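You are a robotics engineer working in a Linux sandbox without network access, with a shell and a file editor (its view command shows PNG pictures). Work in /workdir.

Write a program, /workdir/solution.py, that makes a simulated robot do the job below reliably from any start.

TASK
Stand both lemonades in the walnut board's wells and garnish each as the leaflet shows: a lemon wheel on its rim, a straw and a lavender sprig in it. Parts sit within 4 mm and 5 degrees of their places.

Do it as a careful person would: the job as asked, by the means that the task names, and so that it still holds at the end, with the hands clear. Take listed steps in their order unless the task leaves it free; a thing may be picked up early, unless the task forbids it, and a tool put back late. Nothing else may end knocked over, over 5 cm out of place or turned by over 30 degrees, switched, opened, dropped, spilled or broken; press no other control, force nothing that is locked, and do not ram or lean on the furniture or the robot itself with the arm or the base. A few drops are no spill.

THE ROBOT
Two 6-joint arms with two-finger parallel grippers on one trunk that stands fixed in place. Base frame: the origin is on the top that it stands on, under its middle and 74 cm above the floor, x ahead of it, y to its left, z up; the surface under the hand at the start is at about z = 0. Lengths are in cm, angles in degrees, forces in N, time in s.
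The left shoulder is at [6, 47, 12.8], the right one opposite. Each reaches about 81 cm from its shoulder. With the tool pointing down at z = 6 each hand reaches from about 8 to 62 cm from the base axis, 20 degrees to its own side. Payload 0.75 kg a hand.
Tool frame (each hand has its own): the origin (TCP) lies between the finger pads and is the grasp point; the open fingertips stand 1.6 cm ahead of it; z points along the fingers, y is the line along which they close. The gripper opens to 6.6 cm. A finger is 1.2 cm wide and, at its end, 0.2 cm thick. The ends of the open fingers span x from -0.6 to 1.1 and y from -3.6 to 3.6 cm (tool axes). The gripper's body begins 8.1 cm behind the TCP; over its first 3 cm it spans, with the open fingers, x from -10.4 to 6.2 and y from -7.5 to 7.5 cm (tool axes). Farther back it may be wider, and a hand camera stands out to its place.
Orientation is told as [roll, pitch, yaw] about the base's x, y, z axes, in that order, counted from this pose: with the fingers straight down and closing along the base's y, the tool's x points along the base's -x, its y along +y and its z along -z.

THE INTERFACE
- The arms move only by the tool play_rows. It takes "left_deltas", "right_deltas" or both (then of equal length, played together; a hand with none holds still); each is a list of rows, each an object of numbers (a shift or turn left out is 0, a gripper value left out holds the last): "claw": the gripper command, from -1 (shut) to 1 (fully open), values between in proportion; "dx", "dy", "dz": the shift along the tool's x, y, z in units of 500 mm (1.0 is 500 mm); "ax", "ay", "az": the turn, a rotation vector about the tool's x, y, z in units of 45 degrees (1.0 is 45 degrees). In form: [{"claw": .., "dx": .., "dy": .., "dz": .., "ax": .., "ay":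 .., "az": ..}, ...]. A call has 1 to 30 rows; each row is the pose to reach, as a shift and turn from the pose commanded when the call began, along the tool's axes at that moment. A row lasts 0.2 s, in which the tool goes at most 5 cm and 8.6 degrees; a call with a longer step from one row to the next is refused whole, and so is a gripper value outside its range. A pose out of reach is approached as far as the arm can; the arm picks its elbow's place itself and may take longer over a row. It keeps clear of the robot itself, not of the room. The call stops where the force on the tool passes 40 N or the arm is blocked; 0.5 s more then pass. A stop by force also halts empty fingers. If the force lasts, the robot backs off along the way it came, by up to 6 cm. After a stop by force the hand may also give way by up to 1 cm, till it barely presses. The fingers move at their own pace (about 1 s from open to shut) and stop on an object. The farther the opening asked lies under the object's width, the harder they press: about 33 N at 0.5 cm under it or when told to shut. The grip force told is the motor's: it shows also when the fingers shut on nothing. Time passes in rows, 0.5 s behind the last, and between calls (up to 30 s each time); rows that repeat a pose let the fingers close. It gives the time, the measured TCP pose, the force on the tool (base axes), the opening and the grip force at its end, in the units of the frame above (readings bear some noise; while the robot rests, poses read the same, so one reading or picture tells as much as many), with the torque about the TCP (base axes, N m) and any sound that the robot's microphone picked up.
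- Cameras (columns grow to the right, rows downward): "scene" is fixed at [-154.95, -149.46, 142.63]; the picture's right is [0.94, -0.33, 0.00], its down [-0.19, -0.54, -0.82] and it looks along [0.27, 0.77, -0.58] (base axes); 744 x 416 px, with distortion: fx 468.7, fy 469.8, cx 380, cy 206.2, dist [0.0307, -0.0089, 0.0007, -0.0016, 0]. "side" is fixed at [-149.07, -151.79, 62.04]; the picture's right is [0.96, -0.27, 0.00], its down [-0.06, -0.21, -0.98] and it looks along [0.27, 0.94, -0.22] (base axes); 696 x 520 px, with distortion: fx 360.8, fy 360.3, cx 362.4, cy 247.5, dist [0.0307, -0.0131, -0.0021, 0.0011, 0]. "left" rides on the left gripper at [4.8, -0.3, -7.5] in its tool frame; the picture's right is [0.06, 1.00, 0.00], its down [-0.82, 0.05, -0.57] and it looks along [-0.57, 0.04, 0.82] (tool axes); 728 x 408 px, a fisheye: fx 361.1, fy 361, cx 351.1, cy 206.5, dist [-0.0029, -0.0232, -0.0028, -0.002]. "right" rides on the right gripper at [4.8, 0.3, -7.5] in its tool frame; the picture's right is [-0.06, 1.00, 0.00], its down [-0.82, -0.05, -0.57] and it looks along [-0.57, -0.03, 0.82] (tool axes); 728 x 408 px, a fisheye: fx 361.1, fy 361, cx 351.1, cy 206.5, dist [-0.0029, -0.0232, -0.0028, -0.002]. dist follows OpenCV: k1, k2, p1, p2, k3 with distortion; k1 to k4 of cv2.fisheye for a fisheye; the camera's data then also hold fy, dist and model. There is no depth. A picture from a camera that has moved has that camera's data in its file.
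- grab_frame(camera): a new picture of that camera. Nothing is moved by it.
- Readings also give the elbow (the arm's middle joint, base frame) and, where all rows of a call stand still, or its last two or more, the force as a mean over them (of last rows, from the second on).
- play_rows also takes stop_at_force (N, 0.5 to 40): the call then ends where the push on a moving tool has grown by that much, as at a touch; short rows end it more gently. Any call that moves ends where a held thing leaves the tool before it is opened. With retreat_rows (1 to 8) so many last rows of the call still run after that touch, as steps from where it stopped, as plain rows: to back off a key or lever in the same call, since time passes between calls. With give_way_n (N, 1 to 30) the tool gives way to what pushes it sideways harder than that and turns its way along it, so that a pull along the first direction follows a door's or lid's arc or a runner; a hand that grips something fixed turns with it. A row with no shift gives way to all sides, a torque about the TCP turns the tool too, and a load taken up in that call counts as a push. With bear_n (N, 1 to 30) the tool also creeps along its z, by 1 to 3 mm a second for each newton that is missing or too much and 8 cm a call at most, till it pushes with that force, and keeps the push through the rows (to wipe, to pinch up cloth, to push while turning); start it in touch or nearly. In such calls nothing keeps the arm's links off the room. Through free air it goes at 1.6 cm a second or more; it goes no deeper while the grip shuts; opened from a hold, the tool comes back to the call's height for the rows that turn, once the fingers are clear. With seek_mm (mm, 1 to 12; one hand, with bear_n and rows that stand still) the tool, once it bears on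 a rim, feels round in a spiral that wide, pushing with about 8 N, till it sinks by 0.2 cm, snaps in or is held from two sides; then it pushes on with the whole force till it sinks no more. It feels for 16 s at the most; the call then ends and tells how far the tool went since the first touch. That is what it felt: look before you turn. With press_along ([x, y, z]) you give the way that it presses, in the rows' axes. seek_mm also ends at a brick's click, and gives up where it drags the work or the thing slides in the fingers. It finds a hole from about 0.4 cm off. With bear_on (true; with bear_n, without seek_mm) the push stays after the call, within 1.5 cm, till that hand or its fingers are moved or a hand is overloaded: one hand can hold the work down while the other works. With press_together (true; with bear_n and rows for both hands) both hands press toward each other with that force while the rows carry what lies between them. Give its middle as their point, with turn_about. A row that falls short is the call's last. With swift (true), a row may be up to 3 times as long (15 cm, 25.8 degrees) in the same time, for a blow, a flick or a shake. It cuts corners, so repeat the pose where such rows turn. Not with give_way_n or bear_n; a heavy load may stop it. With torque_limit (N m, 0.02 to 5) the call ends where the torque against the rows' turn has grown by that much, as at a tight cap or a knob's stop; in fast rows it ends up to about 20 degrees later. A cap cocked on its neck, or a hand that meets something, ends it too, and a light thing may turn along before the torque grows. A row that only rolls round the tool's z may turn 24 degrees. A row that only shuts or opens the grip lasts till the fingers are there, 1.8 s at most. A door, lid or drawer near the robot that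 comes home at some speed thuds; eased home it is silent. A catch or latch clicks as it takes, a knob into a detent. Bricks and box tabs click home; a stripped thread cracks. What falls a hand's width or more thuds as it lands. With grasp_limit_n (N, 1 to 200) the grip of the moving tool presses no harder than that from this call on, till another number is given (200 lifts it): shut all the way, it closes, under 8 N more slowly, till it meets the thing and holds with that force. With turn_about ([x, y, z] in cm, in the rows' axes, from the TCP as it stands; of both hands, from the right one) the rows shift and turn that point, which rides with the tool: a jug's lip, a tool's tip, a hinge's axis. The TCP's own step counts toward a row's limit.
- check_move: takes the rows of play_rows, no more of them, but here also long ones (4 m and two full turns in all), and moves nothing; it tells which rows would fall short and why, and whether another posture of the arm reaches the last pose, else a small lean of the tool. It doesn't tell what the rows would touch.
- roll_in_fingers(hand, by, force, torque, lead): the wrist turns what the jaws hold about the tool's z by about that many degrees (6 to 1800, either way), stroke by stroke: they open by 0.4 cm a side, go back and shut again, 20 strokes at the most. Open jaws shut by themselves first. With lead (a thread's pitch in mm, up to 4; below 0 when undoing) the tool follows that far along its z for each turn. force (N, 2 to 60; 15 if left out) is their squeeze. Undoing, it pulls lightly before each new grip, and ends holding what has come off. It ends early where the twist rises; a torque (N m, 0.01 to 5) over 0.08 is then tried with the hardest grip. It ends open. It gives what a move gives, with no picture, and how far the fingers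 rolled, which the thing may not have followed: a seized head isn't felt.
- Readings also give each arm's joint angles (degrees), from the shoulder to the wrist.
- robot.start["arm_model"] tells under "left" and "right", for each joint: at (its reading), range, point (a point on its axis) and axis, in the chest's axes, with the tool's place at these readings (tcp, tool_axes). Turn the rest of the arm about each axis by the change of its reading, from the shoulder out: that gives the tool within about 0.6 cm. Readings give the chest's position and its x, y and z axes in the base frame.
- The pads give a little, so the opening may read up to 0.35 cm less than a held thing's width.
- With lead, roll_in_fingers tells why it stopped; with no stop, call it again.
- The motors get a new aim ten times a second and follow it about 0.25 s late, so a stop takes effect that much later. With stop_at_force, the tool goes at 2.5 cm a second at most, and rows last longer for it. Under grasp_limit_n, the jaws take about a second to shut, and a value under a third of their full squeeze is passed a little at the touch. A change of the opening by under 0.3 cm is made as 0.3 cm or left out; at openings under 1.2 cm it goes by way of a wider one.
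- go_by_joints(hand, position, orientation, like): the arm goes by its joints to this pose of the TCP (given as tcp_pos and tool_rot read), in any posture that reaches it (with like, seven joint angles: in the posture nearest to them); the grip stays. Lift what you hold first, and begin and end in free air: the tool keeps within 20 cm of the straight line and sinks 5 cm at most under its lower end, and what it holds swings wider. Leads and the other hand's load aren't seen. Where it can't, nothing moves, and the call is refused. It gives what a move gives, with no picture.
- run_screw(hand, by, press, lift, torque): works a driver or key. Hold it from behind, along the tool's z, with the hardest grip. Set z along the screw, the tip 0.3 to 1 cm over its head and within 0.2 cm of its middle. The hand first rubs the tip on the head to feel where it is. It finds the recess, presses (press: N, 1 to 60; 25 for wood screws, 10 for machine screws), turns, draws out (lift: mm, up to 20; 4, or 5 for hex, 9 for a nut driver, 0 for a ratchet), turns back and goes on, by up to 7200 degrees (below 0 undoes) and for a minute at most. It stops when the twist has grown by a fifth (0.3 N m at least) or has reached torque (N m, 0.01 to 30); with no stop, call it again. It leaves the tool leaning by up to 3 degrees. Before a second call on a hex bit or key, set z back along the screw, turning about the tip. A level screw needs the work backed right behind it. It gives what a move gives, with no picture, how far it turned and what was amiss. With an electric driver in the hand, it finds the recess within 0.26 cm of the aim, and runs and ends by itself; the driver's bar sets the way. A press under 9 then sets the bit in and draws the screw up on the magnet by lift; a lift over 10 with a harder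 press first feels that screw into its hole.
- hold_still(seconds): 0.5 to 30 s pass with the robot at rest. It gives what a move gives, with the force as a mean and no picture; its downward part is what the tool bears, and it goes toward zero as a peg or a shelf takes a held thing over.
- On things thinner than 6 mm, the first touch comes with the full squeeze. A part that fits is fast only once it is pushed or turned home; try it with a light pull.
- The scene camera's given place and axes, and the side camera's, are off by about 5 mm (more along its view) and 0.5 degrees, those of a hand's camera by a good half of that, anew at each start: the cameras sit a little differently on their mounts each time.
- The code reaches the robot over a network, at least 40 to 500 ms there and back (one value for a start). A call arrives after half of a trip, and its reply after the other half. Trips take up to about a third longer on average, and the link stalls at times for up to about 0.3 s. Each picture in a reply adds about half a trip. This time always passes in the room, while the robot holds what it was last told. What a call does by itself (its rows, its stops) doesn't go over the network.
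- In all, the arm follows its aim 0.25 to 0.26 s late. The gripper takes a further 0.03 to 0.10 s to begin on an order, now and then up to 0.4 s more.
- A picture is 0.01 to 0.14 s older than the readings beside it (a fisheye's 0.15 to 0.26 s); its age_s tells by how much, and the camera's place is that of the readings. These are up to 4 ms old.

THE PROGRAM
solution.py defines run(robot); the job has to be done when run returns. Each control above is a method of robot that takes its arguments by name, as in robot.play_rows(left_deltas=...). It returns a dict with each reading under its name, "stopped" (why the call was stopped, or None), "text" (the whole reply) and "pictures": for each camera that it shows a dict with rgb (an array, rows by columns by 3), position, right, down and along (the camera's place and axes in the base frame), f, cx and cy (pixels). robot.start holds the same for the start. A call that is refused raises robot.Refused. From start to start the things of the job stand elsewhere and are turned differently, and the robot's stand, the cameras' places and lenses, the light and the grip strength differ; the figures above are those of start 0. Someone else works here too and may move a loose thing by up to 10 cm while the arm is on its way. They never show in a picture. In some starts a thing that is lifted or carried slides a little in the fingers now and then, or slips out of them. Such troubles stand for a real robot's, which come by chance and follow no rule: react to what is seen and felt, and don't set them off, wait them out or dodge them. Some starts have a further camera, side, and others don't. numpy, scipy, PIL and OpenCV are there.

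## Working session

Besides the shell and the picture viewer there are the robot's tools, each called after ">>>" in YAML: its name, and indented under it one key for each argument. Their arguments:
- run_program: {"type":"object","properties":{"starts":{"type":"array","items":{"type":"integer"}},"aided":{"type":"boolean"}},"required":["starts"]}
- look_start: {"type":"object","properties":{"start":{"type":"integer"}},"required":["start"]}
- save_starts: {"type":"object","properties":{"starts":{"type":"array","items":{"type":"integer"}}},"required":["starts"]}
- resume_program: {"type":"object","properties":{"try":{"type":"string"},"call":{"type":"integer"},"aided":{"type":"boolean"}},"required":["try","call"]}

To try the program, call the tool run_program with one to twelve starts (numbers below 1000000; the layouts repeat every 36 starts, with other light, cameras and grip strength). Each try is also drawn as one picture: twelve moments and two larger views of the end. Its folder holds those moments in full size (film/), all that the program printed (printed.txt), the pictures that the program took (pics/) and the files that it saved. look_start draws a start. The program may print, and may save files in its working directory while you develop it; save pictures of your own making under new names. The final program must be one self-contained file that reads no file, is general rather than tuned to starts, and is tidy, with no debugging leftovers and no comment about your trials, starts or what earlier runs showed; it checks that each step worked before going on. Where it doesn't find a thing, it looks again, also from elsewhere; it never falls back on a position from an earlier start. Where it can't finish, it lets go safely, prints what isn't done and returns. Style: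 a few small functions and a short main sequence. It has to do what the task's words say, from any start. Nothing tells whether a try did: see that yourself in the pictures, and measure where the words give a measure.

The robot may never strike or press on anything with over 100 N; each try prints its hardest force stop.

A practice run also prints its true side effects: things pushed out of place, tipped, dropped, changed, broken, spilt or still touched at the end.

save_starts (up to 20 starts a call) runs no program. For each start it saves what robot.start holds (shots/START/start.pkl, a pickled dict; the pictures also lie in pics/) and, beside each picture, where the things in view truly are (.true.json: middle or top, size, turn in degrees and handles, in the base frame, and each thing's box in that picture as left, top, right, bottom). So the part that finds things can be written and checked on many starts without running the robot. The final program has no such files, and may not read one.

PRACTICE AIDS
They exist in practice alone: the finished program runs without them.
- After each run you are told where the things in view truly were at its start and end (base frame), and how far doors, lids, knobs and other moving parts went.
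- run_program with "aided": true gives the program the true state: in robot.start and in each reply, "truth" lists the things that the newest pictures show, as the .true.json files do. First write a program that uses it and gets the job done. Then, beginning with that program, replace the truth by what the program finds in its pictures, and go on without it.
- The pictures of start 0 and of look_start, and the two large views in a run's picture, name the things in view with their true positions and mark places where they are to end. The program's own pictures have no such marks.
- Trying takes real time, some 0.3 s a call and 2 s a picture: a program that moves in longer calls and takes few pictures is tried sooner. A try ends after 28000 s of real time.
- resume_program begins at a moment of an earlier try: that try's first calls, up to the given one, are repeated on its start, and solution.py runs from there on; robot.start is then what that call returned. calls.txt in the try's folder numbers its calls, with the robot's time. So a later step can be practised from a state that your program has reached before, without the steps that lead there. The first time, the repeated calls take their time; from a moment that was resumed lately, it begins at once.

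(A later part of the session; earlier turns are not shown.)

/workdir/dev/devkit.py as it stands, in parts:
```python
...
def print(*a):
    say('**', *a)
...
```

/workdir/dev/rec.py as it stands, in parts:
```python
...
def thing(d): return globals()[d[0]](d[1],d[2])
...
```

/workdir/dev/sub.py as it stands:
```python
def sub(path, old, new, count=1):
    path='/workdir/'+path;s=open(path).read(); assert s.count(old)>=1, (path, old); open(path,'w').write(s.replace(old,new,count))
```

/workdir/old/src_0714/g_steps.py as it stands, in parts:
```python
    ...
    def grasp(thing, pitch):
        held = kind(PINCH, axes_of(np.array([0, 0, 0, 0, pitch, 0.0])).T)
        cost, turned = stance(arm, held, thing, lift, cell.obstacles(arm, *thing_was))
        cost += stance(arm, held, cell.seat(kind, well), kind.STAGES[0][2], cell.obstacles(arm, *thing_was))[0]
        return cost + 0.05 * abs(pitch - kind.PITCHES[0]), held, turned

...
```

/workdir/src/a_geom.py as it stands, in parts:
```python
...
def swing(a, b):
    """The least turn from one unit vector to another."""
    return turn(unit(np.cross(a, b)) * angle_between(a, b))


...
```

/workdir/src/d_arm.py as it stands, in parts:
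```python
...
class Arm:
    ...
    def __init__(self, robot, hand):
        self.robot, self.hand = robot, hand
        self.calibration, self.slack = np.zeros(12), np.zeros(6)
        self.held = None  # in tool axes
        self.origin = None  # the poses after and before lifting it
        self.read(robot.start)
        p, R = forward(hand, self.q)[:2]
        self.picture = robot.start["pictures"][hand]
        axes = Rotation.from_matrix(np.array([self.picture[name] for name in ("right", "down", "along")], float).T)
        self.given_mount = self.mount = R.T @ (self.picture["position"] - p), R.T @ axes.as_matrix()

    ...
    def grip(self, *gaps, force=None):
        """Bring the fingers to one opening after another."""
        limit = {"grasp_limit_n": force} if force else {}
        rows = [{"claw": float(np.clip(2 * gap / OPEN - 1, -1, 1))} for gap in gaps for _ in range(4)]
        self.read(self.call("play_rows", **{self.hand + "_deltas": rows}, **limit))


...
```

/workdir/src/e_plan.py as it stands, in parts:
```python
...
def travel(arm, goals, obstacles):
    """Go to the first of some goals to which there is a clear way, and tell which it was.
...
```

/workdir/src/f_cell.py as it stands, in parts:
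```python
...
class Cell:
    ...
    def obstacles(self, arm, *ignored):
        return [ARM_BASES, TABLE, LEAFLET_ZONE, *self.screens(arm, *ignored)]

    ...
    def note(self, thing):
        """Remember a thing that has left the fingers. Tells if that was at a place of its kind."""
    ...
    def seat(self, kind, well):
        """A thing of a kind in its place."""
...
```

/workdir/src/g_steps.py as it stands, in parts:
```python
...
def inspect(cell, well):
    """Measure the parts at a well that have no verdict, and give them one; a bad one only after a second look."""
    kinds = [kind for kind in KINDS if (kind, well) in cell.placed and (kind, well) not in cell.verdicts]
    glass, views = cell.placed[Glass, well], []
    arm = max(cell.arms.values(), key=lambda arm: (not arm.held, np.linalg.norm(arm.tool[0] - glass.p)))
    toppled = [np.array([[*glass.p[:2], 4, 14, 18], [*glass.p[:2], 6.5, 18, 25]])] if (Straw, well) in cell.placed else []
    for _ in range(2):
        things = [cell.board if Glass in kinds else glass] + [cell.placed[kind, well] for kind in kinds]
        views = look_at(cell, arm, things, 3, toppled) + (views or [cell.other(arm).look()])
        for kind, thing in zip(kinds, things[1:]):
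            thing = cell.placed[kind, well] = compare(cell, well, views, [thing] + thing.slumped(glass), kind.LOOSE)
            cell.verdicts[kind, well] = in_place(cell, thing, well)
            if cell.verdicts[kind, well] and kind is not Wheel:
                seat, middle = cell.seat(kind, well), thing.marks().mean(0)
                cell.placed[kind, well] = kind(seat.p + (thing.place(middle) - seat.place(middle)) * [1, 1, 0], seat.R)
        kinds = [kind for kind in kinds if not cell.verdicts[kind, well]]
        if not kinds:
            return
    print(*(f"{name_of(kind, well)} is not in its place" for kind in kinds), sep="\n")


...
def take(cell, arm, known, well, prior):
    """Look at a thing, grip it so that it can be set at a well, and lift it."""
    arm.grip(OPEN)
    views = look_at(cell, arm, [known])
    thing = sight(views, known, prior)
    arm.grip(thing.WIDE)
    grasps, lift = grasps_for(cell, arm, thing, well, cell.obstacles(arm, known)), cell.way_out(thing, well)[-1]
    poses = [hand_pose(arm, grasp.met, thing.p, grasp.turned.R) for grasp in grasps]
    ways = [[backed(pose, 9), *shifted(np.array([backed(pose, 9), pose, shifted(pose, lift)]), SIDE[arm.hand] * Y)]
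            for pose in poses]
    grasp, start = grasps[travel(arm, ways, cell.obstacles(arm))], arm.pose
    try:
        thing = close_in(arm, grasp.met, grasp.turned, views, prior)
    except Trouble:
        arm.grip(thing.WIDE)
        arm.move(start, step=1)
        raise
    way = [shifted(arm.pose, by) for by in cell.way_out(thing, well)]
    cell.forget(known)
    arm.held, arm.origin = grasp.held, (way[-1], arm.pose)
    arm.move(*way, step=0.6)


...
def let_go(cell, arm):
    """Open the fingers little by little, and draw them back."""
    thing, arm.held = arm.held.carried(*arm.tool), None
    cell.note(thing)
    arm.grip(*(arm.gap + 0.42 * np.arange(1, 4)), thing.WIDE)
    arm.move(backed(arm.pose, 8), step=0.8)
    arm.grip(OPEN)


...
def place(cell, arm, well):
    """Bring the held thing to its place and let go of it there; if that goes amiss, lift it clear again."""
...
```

```bash
cd /workdir && cat dev/story.py dev/offline.py dev/grips.py dev/sheet.py dev/mk.sh dev/devkit.py | head -220; ls shots | tr '\n' ' '; ls runs/093_start43
```

```text
import sys,glob,re
for d in sorted(glob.glob(f'/workdir/runs/{sys.argv[1]}')):
    out=[]
    for l in open(d+'/out.txt'):
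        m=re.match(r' *(\d+) +(\d+) p(\d+) +(.*)',l)
        if not m: continue
        t,s=m[2],m[4]
        if s.startswith('ADVANCE'): cur=s.split()[1][:3]+s.split()[2]
        if s.startswith('RELEASE'): out.append(f'{cur}@{t}')
        elif s.startswith('in_place') and ' NO ' in s: out.append('NO:'+s.split()[1][:3]+s.split()[2])
        elif s.startswith('**') and 'Not done' not in s: out.append('<'+re.sub(r'the |lavender |lemon |has |is |its ','',s[3:])[:34]+'>')
        elif s.startswith('BALANCE'): out.append('b'+s.split('moved ')[1].split()[0])
        elif s.startswith('JOB END'): out.append('JOBEND')
        elif s.startswith('SEARCH'): out.append('SEARCH')
        elif s.startswith('PUT_BACK'): out.append('PUTBACK')
    o=[]
    for x in out:
        if o and o[-1][0]==x: o[-1][1]+=1
        else: o.append([x,1])
    print(d.split('_start')[-1]+':',' '.join(x+(f'x{n}' if n>1 else '') for x,n in o),f'END@{t}')
"""Rebuild a calibrated Cell from the pictures of a plain run: cell, V = load(RUN); V(n, gap) -> View"""
exec(open('/workdir/dev/lib.py').read())
def load(run):
    n=run.split('start')[1];cell=Cell(Fake(pickle.load(open(f'/workdir/shots/{n}/start.pkl','rb'))))
    files={int(f.split('/')[-1].split('_')[0]):f for f in glob.glob(f'/workdir/runs/{run}/pics/*.png') if '/000_' not in f}
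    def V(k,gap=OPEN):
        f=files[k];arm=cell.arms[f[:-4].split('_')[-1]];d=json.load(open(f[:-3]+'json'));d['rgb']=cv2.imread(f)[...,::-1].copy()
        A=Rotation.from_matrix(np.array([d['right'],d['down'],d['along']]).T).as_matrix();R=A@arm.given_mount[1].T
        v=arm.view_of(d,inverse(arm.hand,np.array(d['position'])-R@arm.given_mount[0],R),gap);v.k,v.arm=k,arm;return v
    cache=f'/tmp/cal_{run}.pkl'
    if os.path.exists(cache): state=pickle.load(open(cache,'rb'))
    else:
        sightings=[];views={h:[] for h in cell.arms}
        for k in sorted(files):
            v=V(k);arm=v.arm
            if len(sightings)>=18: break
            s=sight_board(v,([cell.board]+spot_board(v,1)) if views[arm.hand] else spot_board(v));views[arm.hand].append(v)
            if s:
                sightings.append((arm,v.q,s[1]));fit_mount(arm,views[arm.hand]);cell.board=calibrate(list(cell.arms.values()),sightings,cell.board or s[0])
        state=dict(board=(cell.board.p,cell.board.R),**{h:(a.calibration,a.mount) for h,a in cell.arms.items()});pickle.dump(state,open(cache,'wb'))
    cell.board=Board(*state['board'])
    for h,a in cell.arms.items(): a.calibration,a.mount=state[h]
    V.keys=sorted(files)
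    return cell,V
import sys,glob
run=sys.argv[1]
calls=[l.split() for l in open(f'/workdir/runs/{run}/calls.txt') if l.split() and l.split()[0].isdigit()]
pics=sorted((f.split('/')[-1][:-4] for f in glob.glob(f'/workdir/runs/{run}/pics/*.png') if not f.split('/')[-1].startswith('000')),key=lambda f:int(f.split('_')[0]))
k=0;out=[];t0=0
for c in calls:
    n,t,name=int(c[0]),float(c[1]),c[3]
    if name=='grab_frame':
        out.append(f'[{n}:{pics[k] if k<len(pics) else "?"}]');k+=1
    elif name=='play_rows': out.append(f'p{t-t0:.1f}')
    elif name=='check_move': out.append('c')
    t0=t
    if n<int(sys.argv[2]): out=[]
print(k,len(pics));print(' '.join(out))
import cv2,numpy as np,glob,sys
run,a,b=sys.argv[1],int(sys.argv[2]),int(sys.argv[3])
hand=sys.argv[4] if len(sys.argv)>4 else ''
fs=sorted((f for f in glob.glob(f'/workdir/runs/{run}/pics/*{hand}.png') if a<=int(f.split('/')[-1].split('_')[0])<=b),key=lambda f:int(f.split('/')[-1].split('_')[0]))
ims=[]
for f in fs:
    im=cv2.resize(cv2.imread(f),(728,408))[::-1,::-1].copy()
    im=cv2.resize(im[60:,130:620],None,fx=0.8,fy=0.8,interpolation=cv2.INTER_AREA)
    cv2.putText(im,f.split('/')[-1][:-4],(4,16),0,0.55,(0,255,255),2); ims.append(im)
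n=4;ims+=[0*ims[0]]*(-len(ims)%n)
cv2.imwrite('/tmp/v.png',np.vstack([np.hstack(ims[i:i+n]) for i in range(0,len(ims),n)]));print(len(fs))
#!/bin/bash
# usage: mk.sh [final | lab.py try call]  -> solution.py, with the dev kit unless final
cd /workdir
if [ "$1" = final ]; then cat src/[a-z]_*.py > solution.py; else cat src/[a-z]_*.py ${1:+dev/$1} dev/devkit.py > solution.py; fi
if [ -n "$2" ]; then echo "SNAP = $(grep "^($3," runs/$2/snaps.txt | tail -1)" >> solution.py; fi
python3 -m py_compile solution.py


# ======== development only
import pickle, time, traceback, io, builtins
np.set_printoptions(precision=2, suppress=True, linewidth=200)
OUT, REC, PICS, CTX, LIMIT = [], [], [], {'t': 0}, 2300
KEY = {'walnut': 'Board', 'slim': 'Glass', 'slit': 'Wheel', 'copper': 'Straw', 'cut': 'Sprig', 'white': 'vase', 'bamboo': 'holder', 'steel': 'dish'}
MID = dict(Board=.85, Glass=7.5, Wheel=0, Straw=10, Sprig=11.5)
def say(*a):
    s = io.StringIO(); builtins.print(*a, file=s); OUT.append('%4d %5.0f p%-3d ' % (CTX.get('n', 0), CTX.get('t', 0), len(PICS)) + s.getvalue().rstrip())
    open('out.txt', 'a').write(OUT[-1] + '\n')
def print(*a):
    say('**', *a)
class Spy:
    def __init__(s, robot): s.robot, s.start, s.Refused = robot, robot.start, robot.Refused
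    def __getattr__(s, name):
        def call(**kw):
            r = getattr(s.robot, name)(**kw); CTX['n'] = CTX.get('n', 0) + 1
            if 'time_s' in r: CTX['t'] = r['time_s']
            if CTX['t'] > LIMIT: raise RuntimeError('time cap')
            if name == 'grab_frame':
                pic = r['pictures'][kw['camera']]; pic['k'], pic['hand'] = len(PICS), kw['camera']
                PICS.append(dict({k: v for k, v in pic.items() if k != 'rgb'}, truth=r.get('truth'), call=CTX['n']))
                for t in r.get('truth') or []:
                    if 'board' in t['name']: CTX['board'] = t
            odd = {k: v for k, v in r.items() if v and ('reach' in k or 'sound' in k or 'short' in k or k == 'stopped' or 'heard' in k or 'micro' in k)}
            if odd and (name != 'check_move' or 'meet the' in r['text']): say('!!', name, str(list(odd.values()))[-130:] if name != 'check_move' else '')
            return r
        return call
def gauge():
    b, t = CTX['cell'].board, CTX.get('board')
    if b is None or t is None: return None
    a = wrap(bearing(b.R[:, 0]) - t['yaw'], 0, 180); R = about(Z, a)
    return a, R, np.r_[b.p[:2], 0] - R @ np.r_[t['centre'][:2], 0]
def vs_truth(thing, views, g=None):
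    name = type(thing).__name__; m = thing.place(MID[name] * Z); g = g or gauge()
    tilt = angle_between(thing.R[:, 2], Z)
    T = [t for v in sorted(views, key=lambda v: -v.picture.get('k', -1))[:3] for t in (PICS[v.picture['k']]['truth'] or []) if KEY.get(t['name'].split()[0]) == name]
    s = f'{name} at {m} tilt {tilt:.2f}' + (' yaw %.1f' % wrap(bearing(thing.R[:, 0]), 90, 180) if name == 'Wheel' else '')
    if not T or not g: return s
    t = min(T, key=lambda t: np.linalg.norm(g[1] @ t['centre'] + g[2] - m).round(0))
    return s + f" | err {m - g[1] @ t['centre'] - g[2]} true tilt {t['tilt']}" + (' yawerr %.1f' % wrap(bearing(thing.R[:, 0]) - t['yaw'] - g[0], 0, 180) if name == 'Wheel' else '')
def _vd(v): return dict(k=v.picture.get('k'), tool=v.tool, p=v.p, R=v.R, gap=v.gap)
def _td(t): return type(t).__name__, t.p, t.R
_measure = measure
def measure(views, things, spreads, *a):
    fit = _measure(views, things, spreads, *a); CTX['fit'] = fit
    if CTX.get('tag'):
        CTX['last'] = dict(tag=CTX['tag'], call=CTX.get('n'), views=[_vd(v) for v in views], things=[_td(t) for t in things], spreads=spreads, reaches=a, gauge=gauge(), out=[_td(t) for t in fit.things])
    return fit
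def _spied(name, f, before=None, after=None):
    def g(*a, **k):
        old = CTX.get('tag'); CTX['tag'] = name
        if before: before(*a, **k)
        r = None
        try:
            r = f(*a, **k); return r
        finally:
            if after: after(r, *a, **k)
            CTX['tag'] = old
    return g
def _report(name):
    def after(r, *a, **k):
        fit = CTX['fit']; REC.append(CTX['last']); n = len(fit.views)
        sd = np.sqrt(np.diag(fit.covariance))[6 * n:6 * n + 6]
        say(f'  {name} #{len(REC) - 1}', vs_truth(fit.things[0], fit.views), '| q', ' '.join('/'.join('%d:%d' % x for x in zip(h, s)) for h, s in zip(fit.hits.T, fit.shown.T)), 'sd %.2f %.2f' % (sd[:3].max(), sd[3:5].max()))
    return after
def _state(a): return f"{a.hand} {a.pose} F {a.reply[a.hand + '_ft_force']} gap {a.gap}"
def _stock(r, cell, *a, **k):
    for t in cell.stock:
        say('  stock', vs_truth(t, [SimpleNamespace(picture=p) for p in PICS if any(KEY.get(x['name'].split()[0]) == type(t).__name__ for x in p['truth'] or [])][-3:]))
    CTX['ready'] = dict(call=CTX.get('n'), board=_td(cell.board), stock=[_td(t) for t in cell.stock], cal={h: (a.calibration, a.mount, a.given_mount) for h, a in cell.arms.items()})
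sight = _spied('sight', sight, after=_report('sight'))
compare = _spied('compare', compare, after=_report('compare'))
get_ready = _spied('ready', get_ready, after=_stock)
advance = _spied("advance", advance, before=lambda cell, kind, well: (snap(cell), say("ADVANCE", kind.__name__, well, {k.__name__[:3] + str(w): int(v) for (k, w), v in cell.verdicts.items() if not v})))
for _n in ('pick', 'place', 'put_back', 'inspect', 'search', 'find_board', 'survey', 'recover'):
    globals()[_n] = _spied(_n, globals()[_n], before=lambda *a, _n=_n, **k: say(' ' + _n.upper()))
def _plumb(r, cell, views, stick):
    fit = CTX['fit']; REC.append(dict(CTX['last'], raw=[_vd(v) for v in views], own=[_vd(v.companion) for v in views], stick=_td(stick), board=_td(cell.board), lags=[v.lag for v in views])); sd = np.sqrt(np.diag(fit.covariance))[6 * len(fit.views) + 2:][:3]
    say(f'  plumb #{len(REC) - 1}', vs_truth(r, views) if r else '', 'coarse', np.degrees(stick.R[:2, 2]), 'fine', np.degrees(fit.things[0].R[:2, 2]), 'sd', sd, 'q', '/'.join('%d:%d' % x for x in zip(fit.hits[:, 0], fit.shown[:, 0])), fit.hits[:, 1:].T.tolist())
plumb = _spied('plumb', plumb, after=_plumb)
slide = _spied('slide', slide, after=lambda r, held, a, b: (r is None or abs(r) > .02) and say('  slide', r, 'pics', a.picture['k'], b.picture['k']))
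in_place = _spied('in_place', in_place, after=lambda r, cell, t, w: say('  in_place', type(t).__name__, w, 'YES' if r else 'NO', (t.place(t.marks().mean(0)) - cell.seat(type(t), w).place(t.marks().mean(0))) @ cell.board.R))
def _truth_of(t, k):
    T = [x for x in PICS[k]['truth'] or [] if KEY.get(x['name'].split()[0]) == type(t).__name__]; g = gauge()
    if not T or not g: return ''
    m = t.place(MID[type(t).__name__] * Z); x = min(T, key=lambda x: np.linalg.norm(g[1] @ x['centre'] + g[2] - m))
    return f"believed-true {m - g[1] @ x['centre'] - g[2]} true z {x['centre'][2]} tilt {x['tilt']}"
def _release(cell, arm):
    t = arm.held.carried(*arm.tool); REC.append(dict(tag='release', views=[], thing=_td(t), k=len(PICS) - 1, q=arm.q, tool=arm.tool, hand=arm.hand, call=CTX['n'], placed={(k.__name__, w): _td(x) for (k, w), x in cell.placed.items()}, gap=arm.gap, N=arm.reply[arm.hand + '_gripper_force'], bias=CTX.get('bias')))
    say('  RELEASE', type(t).__name__, arm.hand, 'lean', np.degrees(t.R[:2, 2]), _truth_of(t, -1))
risk_of = _spied('risk', risk_of, after=lambda r, *a: CTX.setdefault('risks', []).append(round(float(r), 1)))
stand_in = _spied('stand_in', stand_in, before=lambda *a: CTX.update(risks=[]), after=lambda *a: say('  risks', CTX['risks']))
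def _drift(r, held, h, a, b):
    if abs(h - held.GRIP + 2.2) < .01:
        y = unit(a.tool[1][:, 1] * [1, 1, 0]); t = held.carried(*b.tool); REC.append(dict(tag='drift', views=[_vd(a), _vd(b)], held=_td(held), call=CTX['n'], gauge=gauge(), placed={(k.__name__, w): _td(x) for (k, w), x in CTX['cell'].placed.items()}))
        say('  BALANCE', r, 'moved %.2f' % (r[0] + (b.tool[0] - a.tool[0]) @ y), 'gaps', a.gap, b.gap, 'pics', a.picture['k'], b.picture['k'], _truth_of(t, -2), '|', _truth_of(t, -1))
drift = _spied('drift', drift, after=_drift)
let_go = _spied('let_go', let_go, before=_release)
_grip = Arm.grip
def _spy_grip(s, *gaps, **k):
    _grip(s, *gaps, **k)
    if k or len(gaps) > 2: say('  grip', 0 if k else gaps[-1], _state(s), 'N', s.reply[s.hand + '_gripper_force'])
Arm.grip = _spy_grip
_settle = Arm.settle
def _spy_settle(s, goal, *a, **k):
    n = CTX['n']; r = _settle(s, goal, *a, **k); p, R = s.tool
    say('   settle', CTX['n'] - n, p - goal[:3], turned_by(R @ axes_of(goal).T), 'F', s.reply[s.hand + '_ft_force']); return r
Arm.settle = _spy_settle
_Cell_init = Cell.__init__
def _spy_init(s, robot): _Cell_init(s, robot); CTX['cell'] = s
Cell.__init__ = _spy_init
_run = run
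if "lab" in globals(): _run = lambda robot: lab(restore(robot))
def run(robot):
    t0 = time.time(); c0 = time.process_time()
    try:
        _run(Spy(robot)); say('JOB END')
        if 'extra' in globals(): extra(CTX['cell'])
    except Exception: say(traceback.format_exc()); builtins.print('CRASH', OUT[-1][-400:])
    say('real %.0f s cpu %.0f' % (time.time() - t0, time.process_time() - c0))
    pickle.dump(dict(rec=REC, pics=PICS, ready=CTX.get('ready')), open('rec.pkl', 'wb'))
def _snap(cell):
    L = lambda t: (type(t).__name__, t.p.tolist(), t.R.tolist())
    return dict(board=L(cell.board), stock=[L(t) for t in cell.stock], stands=[s.tolist() for s in cell.stands], placed={(k.__name__, w): L(t) for (k, w), t in cell.placed.items()},
                arms={h: (a.calibration.tolist(), [m.tolist() for m in a.mount], [m.tolist() for m in a.given_mount], a.slack.tolist(), a.held and L(a.held), a.origin and [o.tolist() for o in a.origin]) for h, a in cell.arms.items()},
                verdicts={(k.__name__, w): bool(v) for (k, w), v in cell.verdicts.items()}, setbacks={(k.__name__, w): v for (k, w), v in cell.setbacks.items()}, tboard=CTX.get('board'))
def snap(cell): open('snaps.txt', 'a').write(repr((CTX.get('n', 0), _snap(cell))) + '\n')
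def restore(robot):
    T = lambda d: globals()[d[0]](np.array(d[1]), np.array(d[2]))
    CTX['n'], s = SNAP if 'SNAP' in globals() else SNAPS[min(SNAPS, key=lambda t: abs(t - robot.start['time_s']))]
    robot.start = dict(robot.start, pictures={h: robot.grab_frame(camera=h)['pictures'][h] for h in SIDE})
    cell = Cell(robot); cell.board = T(s['board']); cell.stock = [T(t) for t in s['stock']]; cell.stands = [np.array(x) for x in s['stands']]
    cell.placed = {(globals()[k], w): T(t) for (k, w), t in s['placed'].items()}; CTX['board'] = s['tboard']
    cell.verdicts = {(globals()[k], w): v for (k, w), v in s['verdicts'].items()}; cell.setbacks.update({(globals()[k], w): v for (k, w), v in s['setbacks'].items()})
    for h, a in cell.arms.items():
        c, m, g, sl, held, o = s['arms'][h]; a.origin = o and tuple(map(np.array, o)); a.calibration, a.mount, a.given_mount, a.slack, a.held = np.array(c), tuple(map(np.array, m)), tuple(map(np.array, g)), np.array(sl), held and T(held)
    CTX['ready'] = dict(call=CTX['n'], board=_td(cell.board), stock=[], cal={h: (a.calibration, a.mount, a.given_mount) for h, a in cell.arms.items()})
    return cell
def true_one(name, near):
    g = gauge(); T = [t for t in PICS[-1]['truth'] if KEY.get(t['name'].split()[0]) == name]
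    t = min(T, key=lambda t: np.linalg.norm(g[1] @ t['centre'] + g[2] - near)); return dict(t, at=g[1] @ t['centre'] + g[2])
def scan(arm, pivot, probes=13):
    """The held stick's true direction in tool axes, from where the true tilt's rounding flips."""
0 1 10 11 12 13 14 15 16 17 18 19 2 20 21 22 23 24 25 26 27 28 29 3 30 31 32 33 34 35 38 4 47 5 57 58 59 6 60 61 63 64 65 69 7 71 8 9 calls.txt
film
film.png
pics
printed.txt
solution.py
```

```bash
cd /workdir && python3 - <<'E'
import sys
sys.path.insert(0,'dev')
from sub import sub
sub('src/g_steps.py','''                cell.placed[kind, well] = kind(seat.p + (thing.place(middle) - seat.place(middle)) * [1, 1, 0], seat.R)
''','''                off = (thing.place(middle) - seat.place(middle)) * [1, 1, 0]
                cell.placed[kind, well] = kind(seat.p + off, swing(thing.R[:, 2], seat.R[:, 2]) @ thing.R)
''')
sub('src/g_steps.py','''    grasp, start = grasps[travel(arm, ways, cell.obstacles(arm))], arm.pose
    try:
''','''    grasp, start = grasps[travel(arm, ways, cell.obstacles(arm))], arm.pose
    arm.spin = grasp.turned.R.T @ thing.R
    try:
''')
sub('src/g_steps.py','''    cell.note(thing)
    arm.grip(*(arm.gap''','''    cell.note(type(thing)(thing.p, thing.R @ arm.spin))
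    arm.grip(*(arm.gap''')
sub('src/d_arm.py','''        self.held = None  # in tool axes
''','''        self.held = None  # in tool axes, turned about its z to suit the fingers
        self.spin = np.eye(3)  # turns it back to its own axes
''')
E
grep -n "def swing" -A8 src/a_geom.py; cat dev/sub.py; cat dev/lib.py | head -30; for s in 43 51 56 66 68 70; do tail -1 runs/093_start$s/calls.txt | cut -c1-80; ls runs/093_start$s/pics/*.png | wc -l; done
```

```text
73:def swing(a, b):
74-    """The least turn from one unit vector to another."""
75-    return turn(unit(np.cross(a, b)) * angle_between(a, b))
76-
77-
78-def angle_between(a, b):
79-    return np.degrees(np.arctan2(np.linalg.norm(np.cross(a, b), axis=-1), dot(a, b)))
80-
81-
def sub(path, old, new, count=1):
    path='/workdir/'+path;s=open(path).read(); assert s.count(old)>=1, (path, old); open(path,'w').write(s.replace(old,new,count))
import glob,pickle,sys,time,os,json
for f in sorted(glob.glob('/workdir/src/[a-z]_*.py')): exec(compile(open(f).read(),f,'exec'))
np.set_printoptions(precision=2,suppress=True,linewidth=200)
class Fake:
    def __init__(s,start): s.start=start
KEY={'walnut': 'board', 'slim': 'glass', 'slit': 'wheel', 'copper': 'straw', 'cut': 'sprig', 'white': 'vase', 'bamboo': 'holder', 'steel': 'dish'}
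1215 2288.5 s play_rows
271
1111 1972.7 s play_rows
251
1240 2515.0 s play_rows
281
1073 1778.6 s play_rows
237
1220 2492.5 s play_rows
282
1230 2010.0 s play_rows
281
```

>>> save_starts:
  starts: [37,41,43,44,51,55,56,62,66,67,68,70]

```text
shots/37: start.pkl, pics/000_scene.true.json, pics/000_right.true.json, pics/000_left.true.json, pics/000_side.true.json
shots/41: start.pkl, pics/000_scene.true.json, pics/000_right.true.json, pics/000_left.true.json, pics/000_side.true.json
shots/43: start.pkl, pics/000_scene.true.json, pics/000_right.true.json, pics/000_left.true.json, pics/000_side.true.json
shots/44: start.pkl, pics/000_scene.true.json, pics/000_right.true.json, pics/000_left.true.json, pics/000_side.true.json
shots/51: start.pkl, pics/000_scene.true.json, pics/000_right.true.json, pics/000_left.true.json, pics/000_side.true.json
shots/55: start.pkl, pics/000_scene.true.json, pics/000_right.true.json, pics/000_left.true.json, pics/000_side.true.json
shots/56: start.pkl, pics/000_scene.true.json, pics/000_right.true.json, pics/000_left.true.json, pics/000_side.true.json
shots/62: start.pkl, pics/000_scene.true.json, pics/000_right.true.json, pics/000_left.true.json, pics/000_side.true.json
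shots/66: start.pkl, pics/000_scene.true.json, pics/000_right.true.json, pics/000_left.true.json, pics/000_side.true.json
shots/67: start.pkl, pics/000_scene.true.json, pics/000_right.true.json, pics/000_left.true.json, pics/000_side.true.json
shots/68: start.pkl, pics/000_scene.true.json, pics/000_right.true.json, pics/000_left.true.json, pics/000_side.true.json
shots/70: start.pkl, pics/000_scene.true.json, pics/000_right.true.json, pics/000_left.true.json, pics/000_side.true.json
```

```bash
cd /workdir && cat > dev/events.py <<'E'
"""picture numbers and hands in order, compact"""
import sys,glob
run=sys.argv[1];a=int(sys.argv[2])
pics=sorted((f.split('/')[-1][:-4] for f in glob.glob(f'/workdir/runs/{run}/pics/*.png') if not f.split('/')[-1].startswith('000')),key=lambda f:int(f.split('_')[0]))
print(' '.join(p.split('_')[0]+p.split('_')[1][0] for p in pics if int(p.split('_')[0])>=a))
E
python3 dev/events.py 093_start70 100; python3 dev/events.py 093_start41 100
```

```text
100r 107r 112r 116r 123l 128l 132l 139r 143r 148r 156l 160l 166l 169l 172l 188r 190l 194r 196l 210r 212l 217r 219l 227r 229l 235r 237l 245r 250r 254r 257l 264l 268l 274l 277l 280l 297r 299l 304r 306l 315r 317l 323r 325l 332r 334l 339r 341l 349r 353r 358r 360l 368r 373r 380r 383r 386r 404l 406r 410l 412r 428l 430r 436l 438r 449l 451r 456l 458r 466l 470l 474l 476r 483r 488r 493r 496r 499r 512l 514r 518l 520r 529l 531r 535l 537r 547l 549r 553l 555r 562r 567r 571r 574l 582r 586r 591r 595r 598r 610l 612r 617l 619r 623l 625r 629l 631r 637l 639r 643l 645r 658r 666l 670l 674l 676r 683r 687r 692r 695r 698r 712l 714r 719l 721r 725l 727r 731l 733r 738l 740r 744l 746r 758r 765l 770l 775l 777r 784l 788l 793l 796l 799l 811r 813l 818r 820l 824r 826l 831r 833l 837r 839l 843r 845l 857l 860l 863l 870r 874r 878r 880l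 884r 888r 894r 903r 907r 912r 915r 918r 926l 928r 932l 934r 938l 940r 943r 947l 949r 953l 955r 960l 962r 969l 971r 975l 977r 982l 986l 989l 1004r 1006l 1011r 1013l 1017r 1019l 1023r 1025l 1029r 1031l 1035r 1037l 1052l 1059l 1061r 1065l 1067r 1071l 1073r 1075r 1084l 1086r 1090l 1092r 1096l 1098r 1104l 1106r 1110l 1112r 1116l 1118r 1129r 1132r 1135r 1142l 1146l 1150l 1152r 1160l 1164l 1169l 1174l 1177l 1188r 1190l 1194r 1196l 1200r 1202l 1207r 1209l 1214r 1217l 1221r 1223l 1236l 1239l 1242l 1245l 1252r 1256r 1260r 1262l 1266r 1272r 1276r 1278l 1282l 1287l 1291l 1293r
104r 109r 116l 121l 125l 133r 138r 142r 150l 154l 160l 163l 167l 183r 185l 190r 192l 205r 207l 211r 213l 228r 230l 236r 238l 246r 251r 255r 257l 265l 269l 275l 278l 281l 293r 295l 299r 301l 309r 311l 316r 318l 326r 328l 333r 335l 343r 347r 351r 353l 361r 365r 370r 373r 376r 392l 394r 399l 401r 408l 410r 415l 417r 427l 429r 433l 435r 443r 447r 451r 453l 461r 465r 470r 473r 476r 488l 490r 494l 496r 502l 504r 508l 510r 525l 527r 532l 534r 542r 546r 551r 553l 560r 564r 570r 573r 576r 587l 589r 595l 597r 601l 603r 608l 610r 614l 616r 620l 622r 633r 640l 645l 650l 652r 660r 664r 669r 674r 677r 689l 691r 696l 698r 703l 705r 709l 711r 715l 717r 721l 723r 736r 743l 747l 751l 753r 761l 765l 770l 774l 777l 787r 789l 793r 795l 801r 803l 808r 810l 814r 816l 821r 823l 837l 840l 843l 850r 854r 858r 860l 868l 872l 878l 881l 884l 895r 897l 902r 904l 908r 910l 915r 917l 922r 924l 928r 930l 940l 943l 946l 953r 958r 964r 966l 970l 974l 978l 980r 984l 988l 992l 994r
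```

```bash
cd /workdir && python3 dev/sheet.py 093_start70 843 918
```

```text
17
```

View /tmp/v.png

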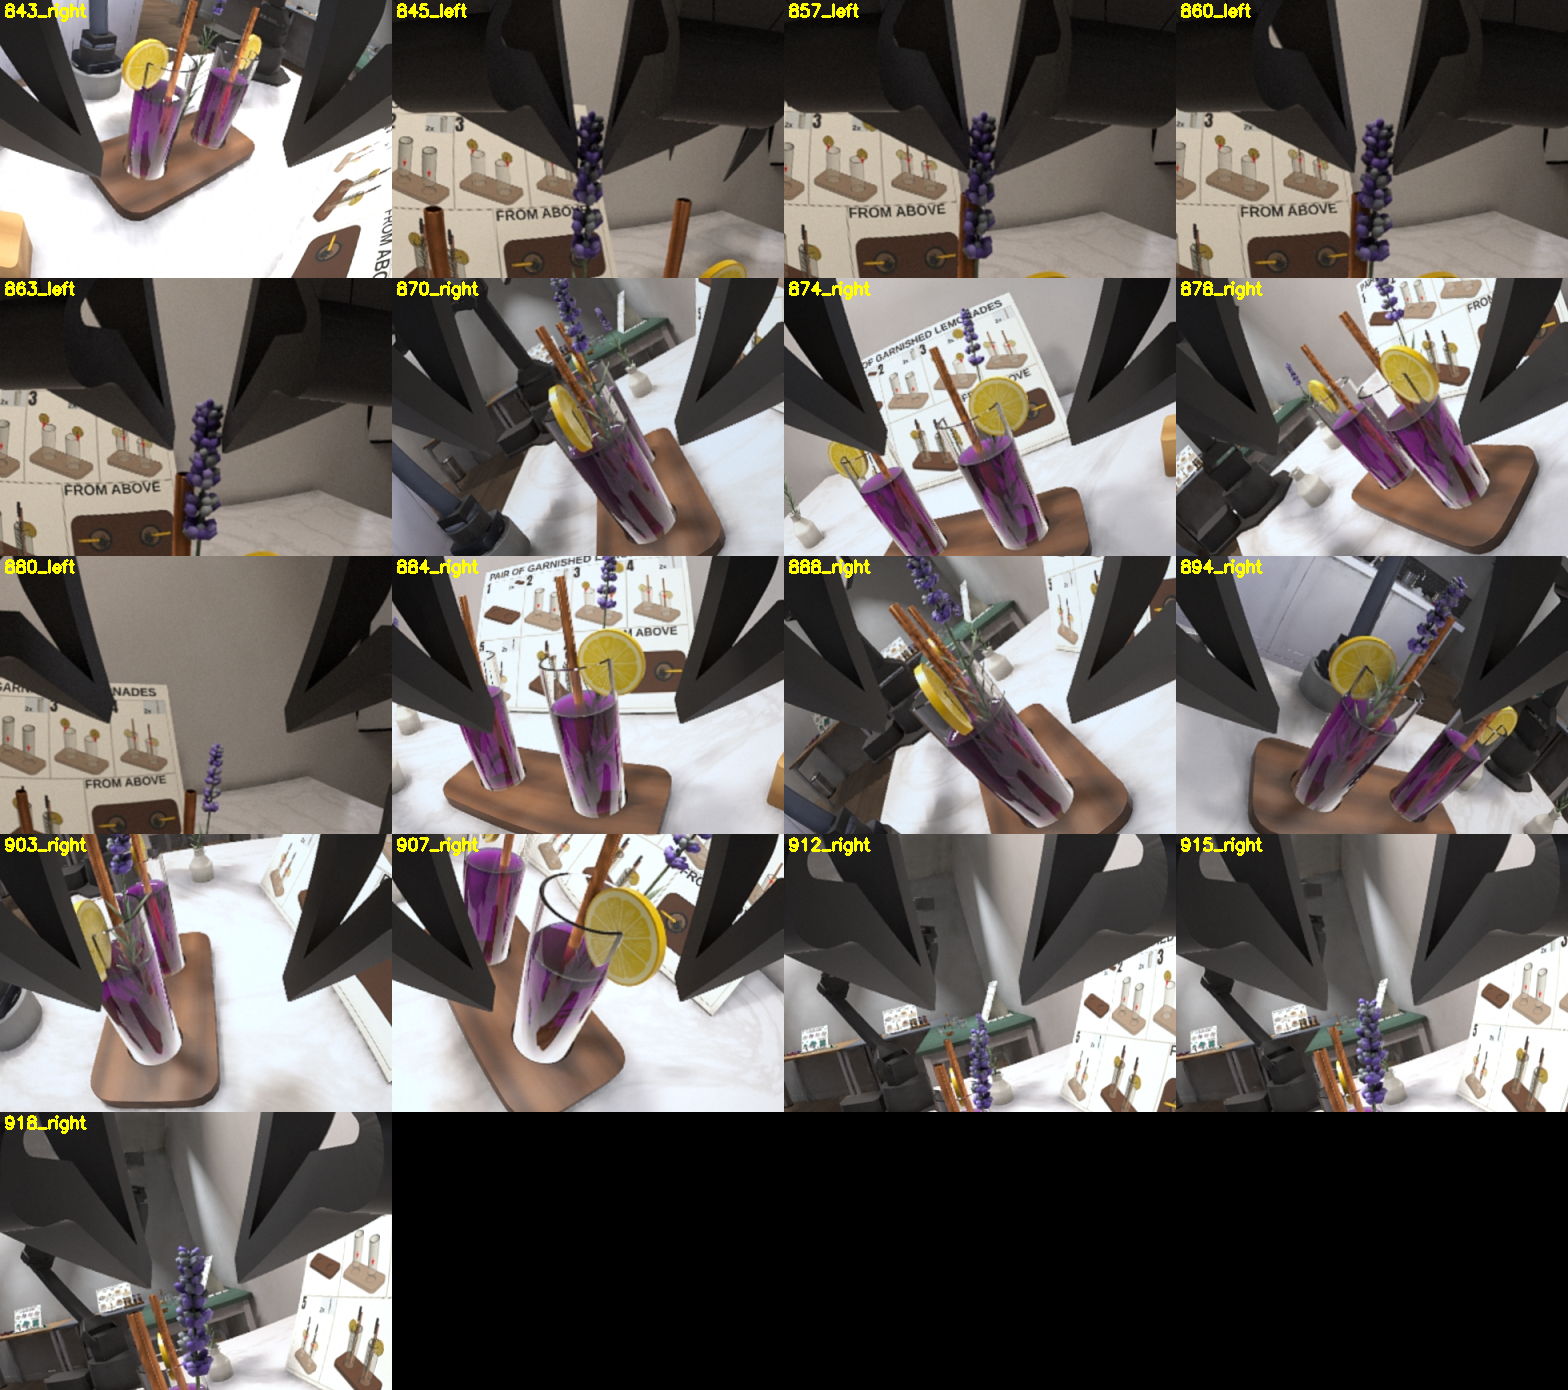

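```bash
cd /workdir && ls -lt dev | head -70 | awk '{print $5,$6,$7,$8,$9}' | tr '\n' ';'; echo; cat dev/t_lean.py | head -40; ls old; grep -n "SEAT, DROP\|TOUCH, SPAN" old/*.py | cut -c1-200
```

```text
    ;361 Jan 1 21:41 events.py;112 Jan 1 21:16 b5.sh;961 Jan 1 21:16 bench5.py;752 Jan 1 20:51 signed.py;1480 Jan 1 20:51 r93.txt;1382 Jan 1 19:11 lab11.py;923 Jan 1 19:11 mklab.py;4559 Jan 1 19:11 smoke.py;779 Jan 1 18:48 bench4.py;1628 Jan 1 18:46 offline.py;1387 Jan 1 18:43 zoomw.py;945 Jan 1 18:42 tol.py;716 Jan 1 12:54 bench3.py;1149 Jan 1 12:22 bench2.py;1165 Jan 1 12:21 heads.py;852 Jan 1 11:57 bench.py;236 Jan 1 11:39 bn.sh;655 Jan 1 11:16 grips.py;688 Jan 1 11:15 sheet.py;1803 Jan 1 08:39 lab10.py;1058 Jan 1 05:19 story.py;540 Jan 1 02:53 lab8.py;12155 Jan 1 02:53 devkit.py;1178 Jan 1 02:51 t_side.py;2661 Jan 1 02:15 lab9.py;1106 Jan 1 02:14 t_side2.py;2377 Jan 1 02:12 t_rel.py;904 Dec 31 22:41 t_alpha2.py;1099 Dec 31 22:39 t_play.py;944 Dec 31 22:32 lab7.py;816 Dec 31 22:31 t_alpha3.py;2943 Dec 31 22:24 t_alpha.py;1385 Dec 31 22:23 t_head.py;2310 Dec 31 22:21 lab5.py;2226 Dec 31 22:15 lab6.py;493 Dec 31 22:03 strip.py;1010 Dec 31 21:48 mkrel.py;1611 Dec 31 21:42 t_rel2.py;1467 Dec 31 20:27 t_cmp.py;819 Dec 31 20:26 t_insp.py;1192 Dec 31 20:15 lab4.py;1337 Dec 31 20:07 t_lean.py;1106 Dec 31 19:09 t_station.py;165 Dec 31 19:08 sub.py;1233 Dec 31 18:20 judge.py;2964 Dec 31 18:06 lab3.py;540 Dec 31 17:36 t_dirs.py;2727 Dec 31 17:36 lab2.py;899 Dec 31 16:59 t_grasp.py;1834 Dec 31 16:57 t_body5.py;1283 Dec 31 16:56 t_body4.py;1293 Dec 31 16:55 t_body3.py;1057 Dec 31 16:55 t_body2.py;1832 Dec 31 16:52 ex_body.py;1047 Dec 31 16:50 t_body.py;1463 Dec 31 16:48 t_falls.py;1256 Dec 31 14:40 ex_fric.py;2896 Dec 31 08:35 lab1.py;373 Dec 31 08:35 mk.sh;2092 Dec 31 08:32 ba_lens.py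;2109 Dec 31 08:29 ba_fit.py;1817 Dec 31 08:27 ba_match.py;3156 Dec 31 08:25 rec.py;391 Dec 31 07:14 lib.py;1651 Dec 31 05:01 data.py;1121 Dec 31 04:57 t_survey.py;503 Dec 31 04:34 cache.py;1554 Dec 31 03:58 tools_layout.py;
exec(open('/workdir/dev/rec.py').read())
for d in sorted(glob.glob(f'/workdir/runs/{sys.argv[1]}')):
    if not os.path.exists(d+'/rec.pkl'): continue
    R=Run(d.split('/')[-1]);b=[t for p in R.pics for t in p['truth'] or [] if 'board' in t['name']][-1];B=about(Z,wrap(b['yaw'],90,180))
    T={int(l.split()[0]):float(l.split()[1]) for l in open(d+'/calls.txt') if l.split()[0].isdigit()}
    for side in (1,-1):
        H=[]
        for p in R.pics:
            S={}
            for t in p['truth'] or []:
                k=KEY.get(t['name'].split()[0]);v=(np.array(t['centre'])-np.r_[b['centre'][:2],0])@B;v=np.array([v[0]*side-6,-v[1],v[2]])
                if k in('Sprig','Straw') and np.hypot(*v[:2])<3.8 and v[2]<13.65: S[k]=(v,t['tilt'],t['yaw'])
            if 'Sprig' in S: H.append((T.get(p['call'],0),S['Sprig'],S.get('Straw')))
        seg=[]
        for t,s,w in H:
            if seg and seg[-1][2][1]==s[1] and np.abs(seg[-1][2][0]-s[0]).max()<.12 and abs(seg[-1][2][2]-s[2])<3: seg[-1][1]=t
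            else: seg.append([t,t,s,w])
        for i,(t0,t1,s,w) in enumerate(seg):
            if s[1]<=5 and t1>t0+5 or (i and seg[i-1][2][1]<=5 and seg[i-1][1]>seg[i-1][0]+5 and t0-seg[i-1][1]<200): print(d[-11:],side,'%.0f-%.0f'%(t0,t1),'sprig',s[0].round(1),'t',s[1],'yaw',s[2],'straw',w and w[0].round(1)[:2],w and w[1])
a_geom.py
b_view.py
c_arm.py
d_plan.py
dev
e_cell.py
final_A.py
final_B.py
final_C.py
src_0300
src_0714
src_0900
src_1315
src_1430
src_1900
src_2100
src_2300
src_B
src_C
old/final_A.py:548:    SEAT, DROP, LEEWAY = (-0.6, 0.66, 1.2), 0.45, (0.38, 0.38, 1.5)
old/final_A.py:574:    GRIP, LENGTH, TOUCH, SPAN, FUZZ = 21.6, 23.0, 1.06, 1.6, 0.08
old/final_A.py:580:    SEAT, DROP, LEEWAY = (-0.6, -0.95, 1.2), 0.2, (0.55, 0.55, 1.5)
old/final_B.py:548:    SEAT, DROP, LEEWAY = (-0.6, 0.66, 1.2), 0.45, (0.38, 0.38, 1.5)
old/final_B.py:575:    GRIP, LENGTH, TOUCH, SPAN, FUZZ = 21.6, 23.0, 1.06, 1.6, 0.08
old/final_B.py:581:    SEAT, DROP, LEEWAY = (-0.6, -0.95, 1.2), 0.2, (0.55, 0.55, 1.5)
old/final_C.py:553:    SEAT, DROP, LEEWAY = (-0.6, 0.66, 1.2), 0.45, (0.38, 0.38, 1.5)
old/final_C.py:580:    GRIP, LENGTH, TOUCH, SPAN, FUZZ = 21.6, 23.0, 1.06, 1.6, 0.08
old/final_C.py:586:    SEAT, DROP, LEEWAY = (-0.6, -0.95, 1.2), 0.2, (0.55, 0.55, 1.5)
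```

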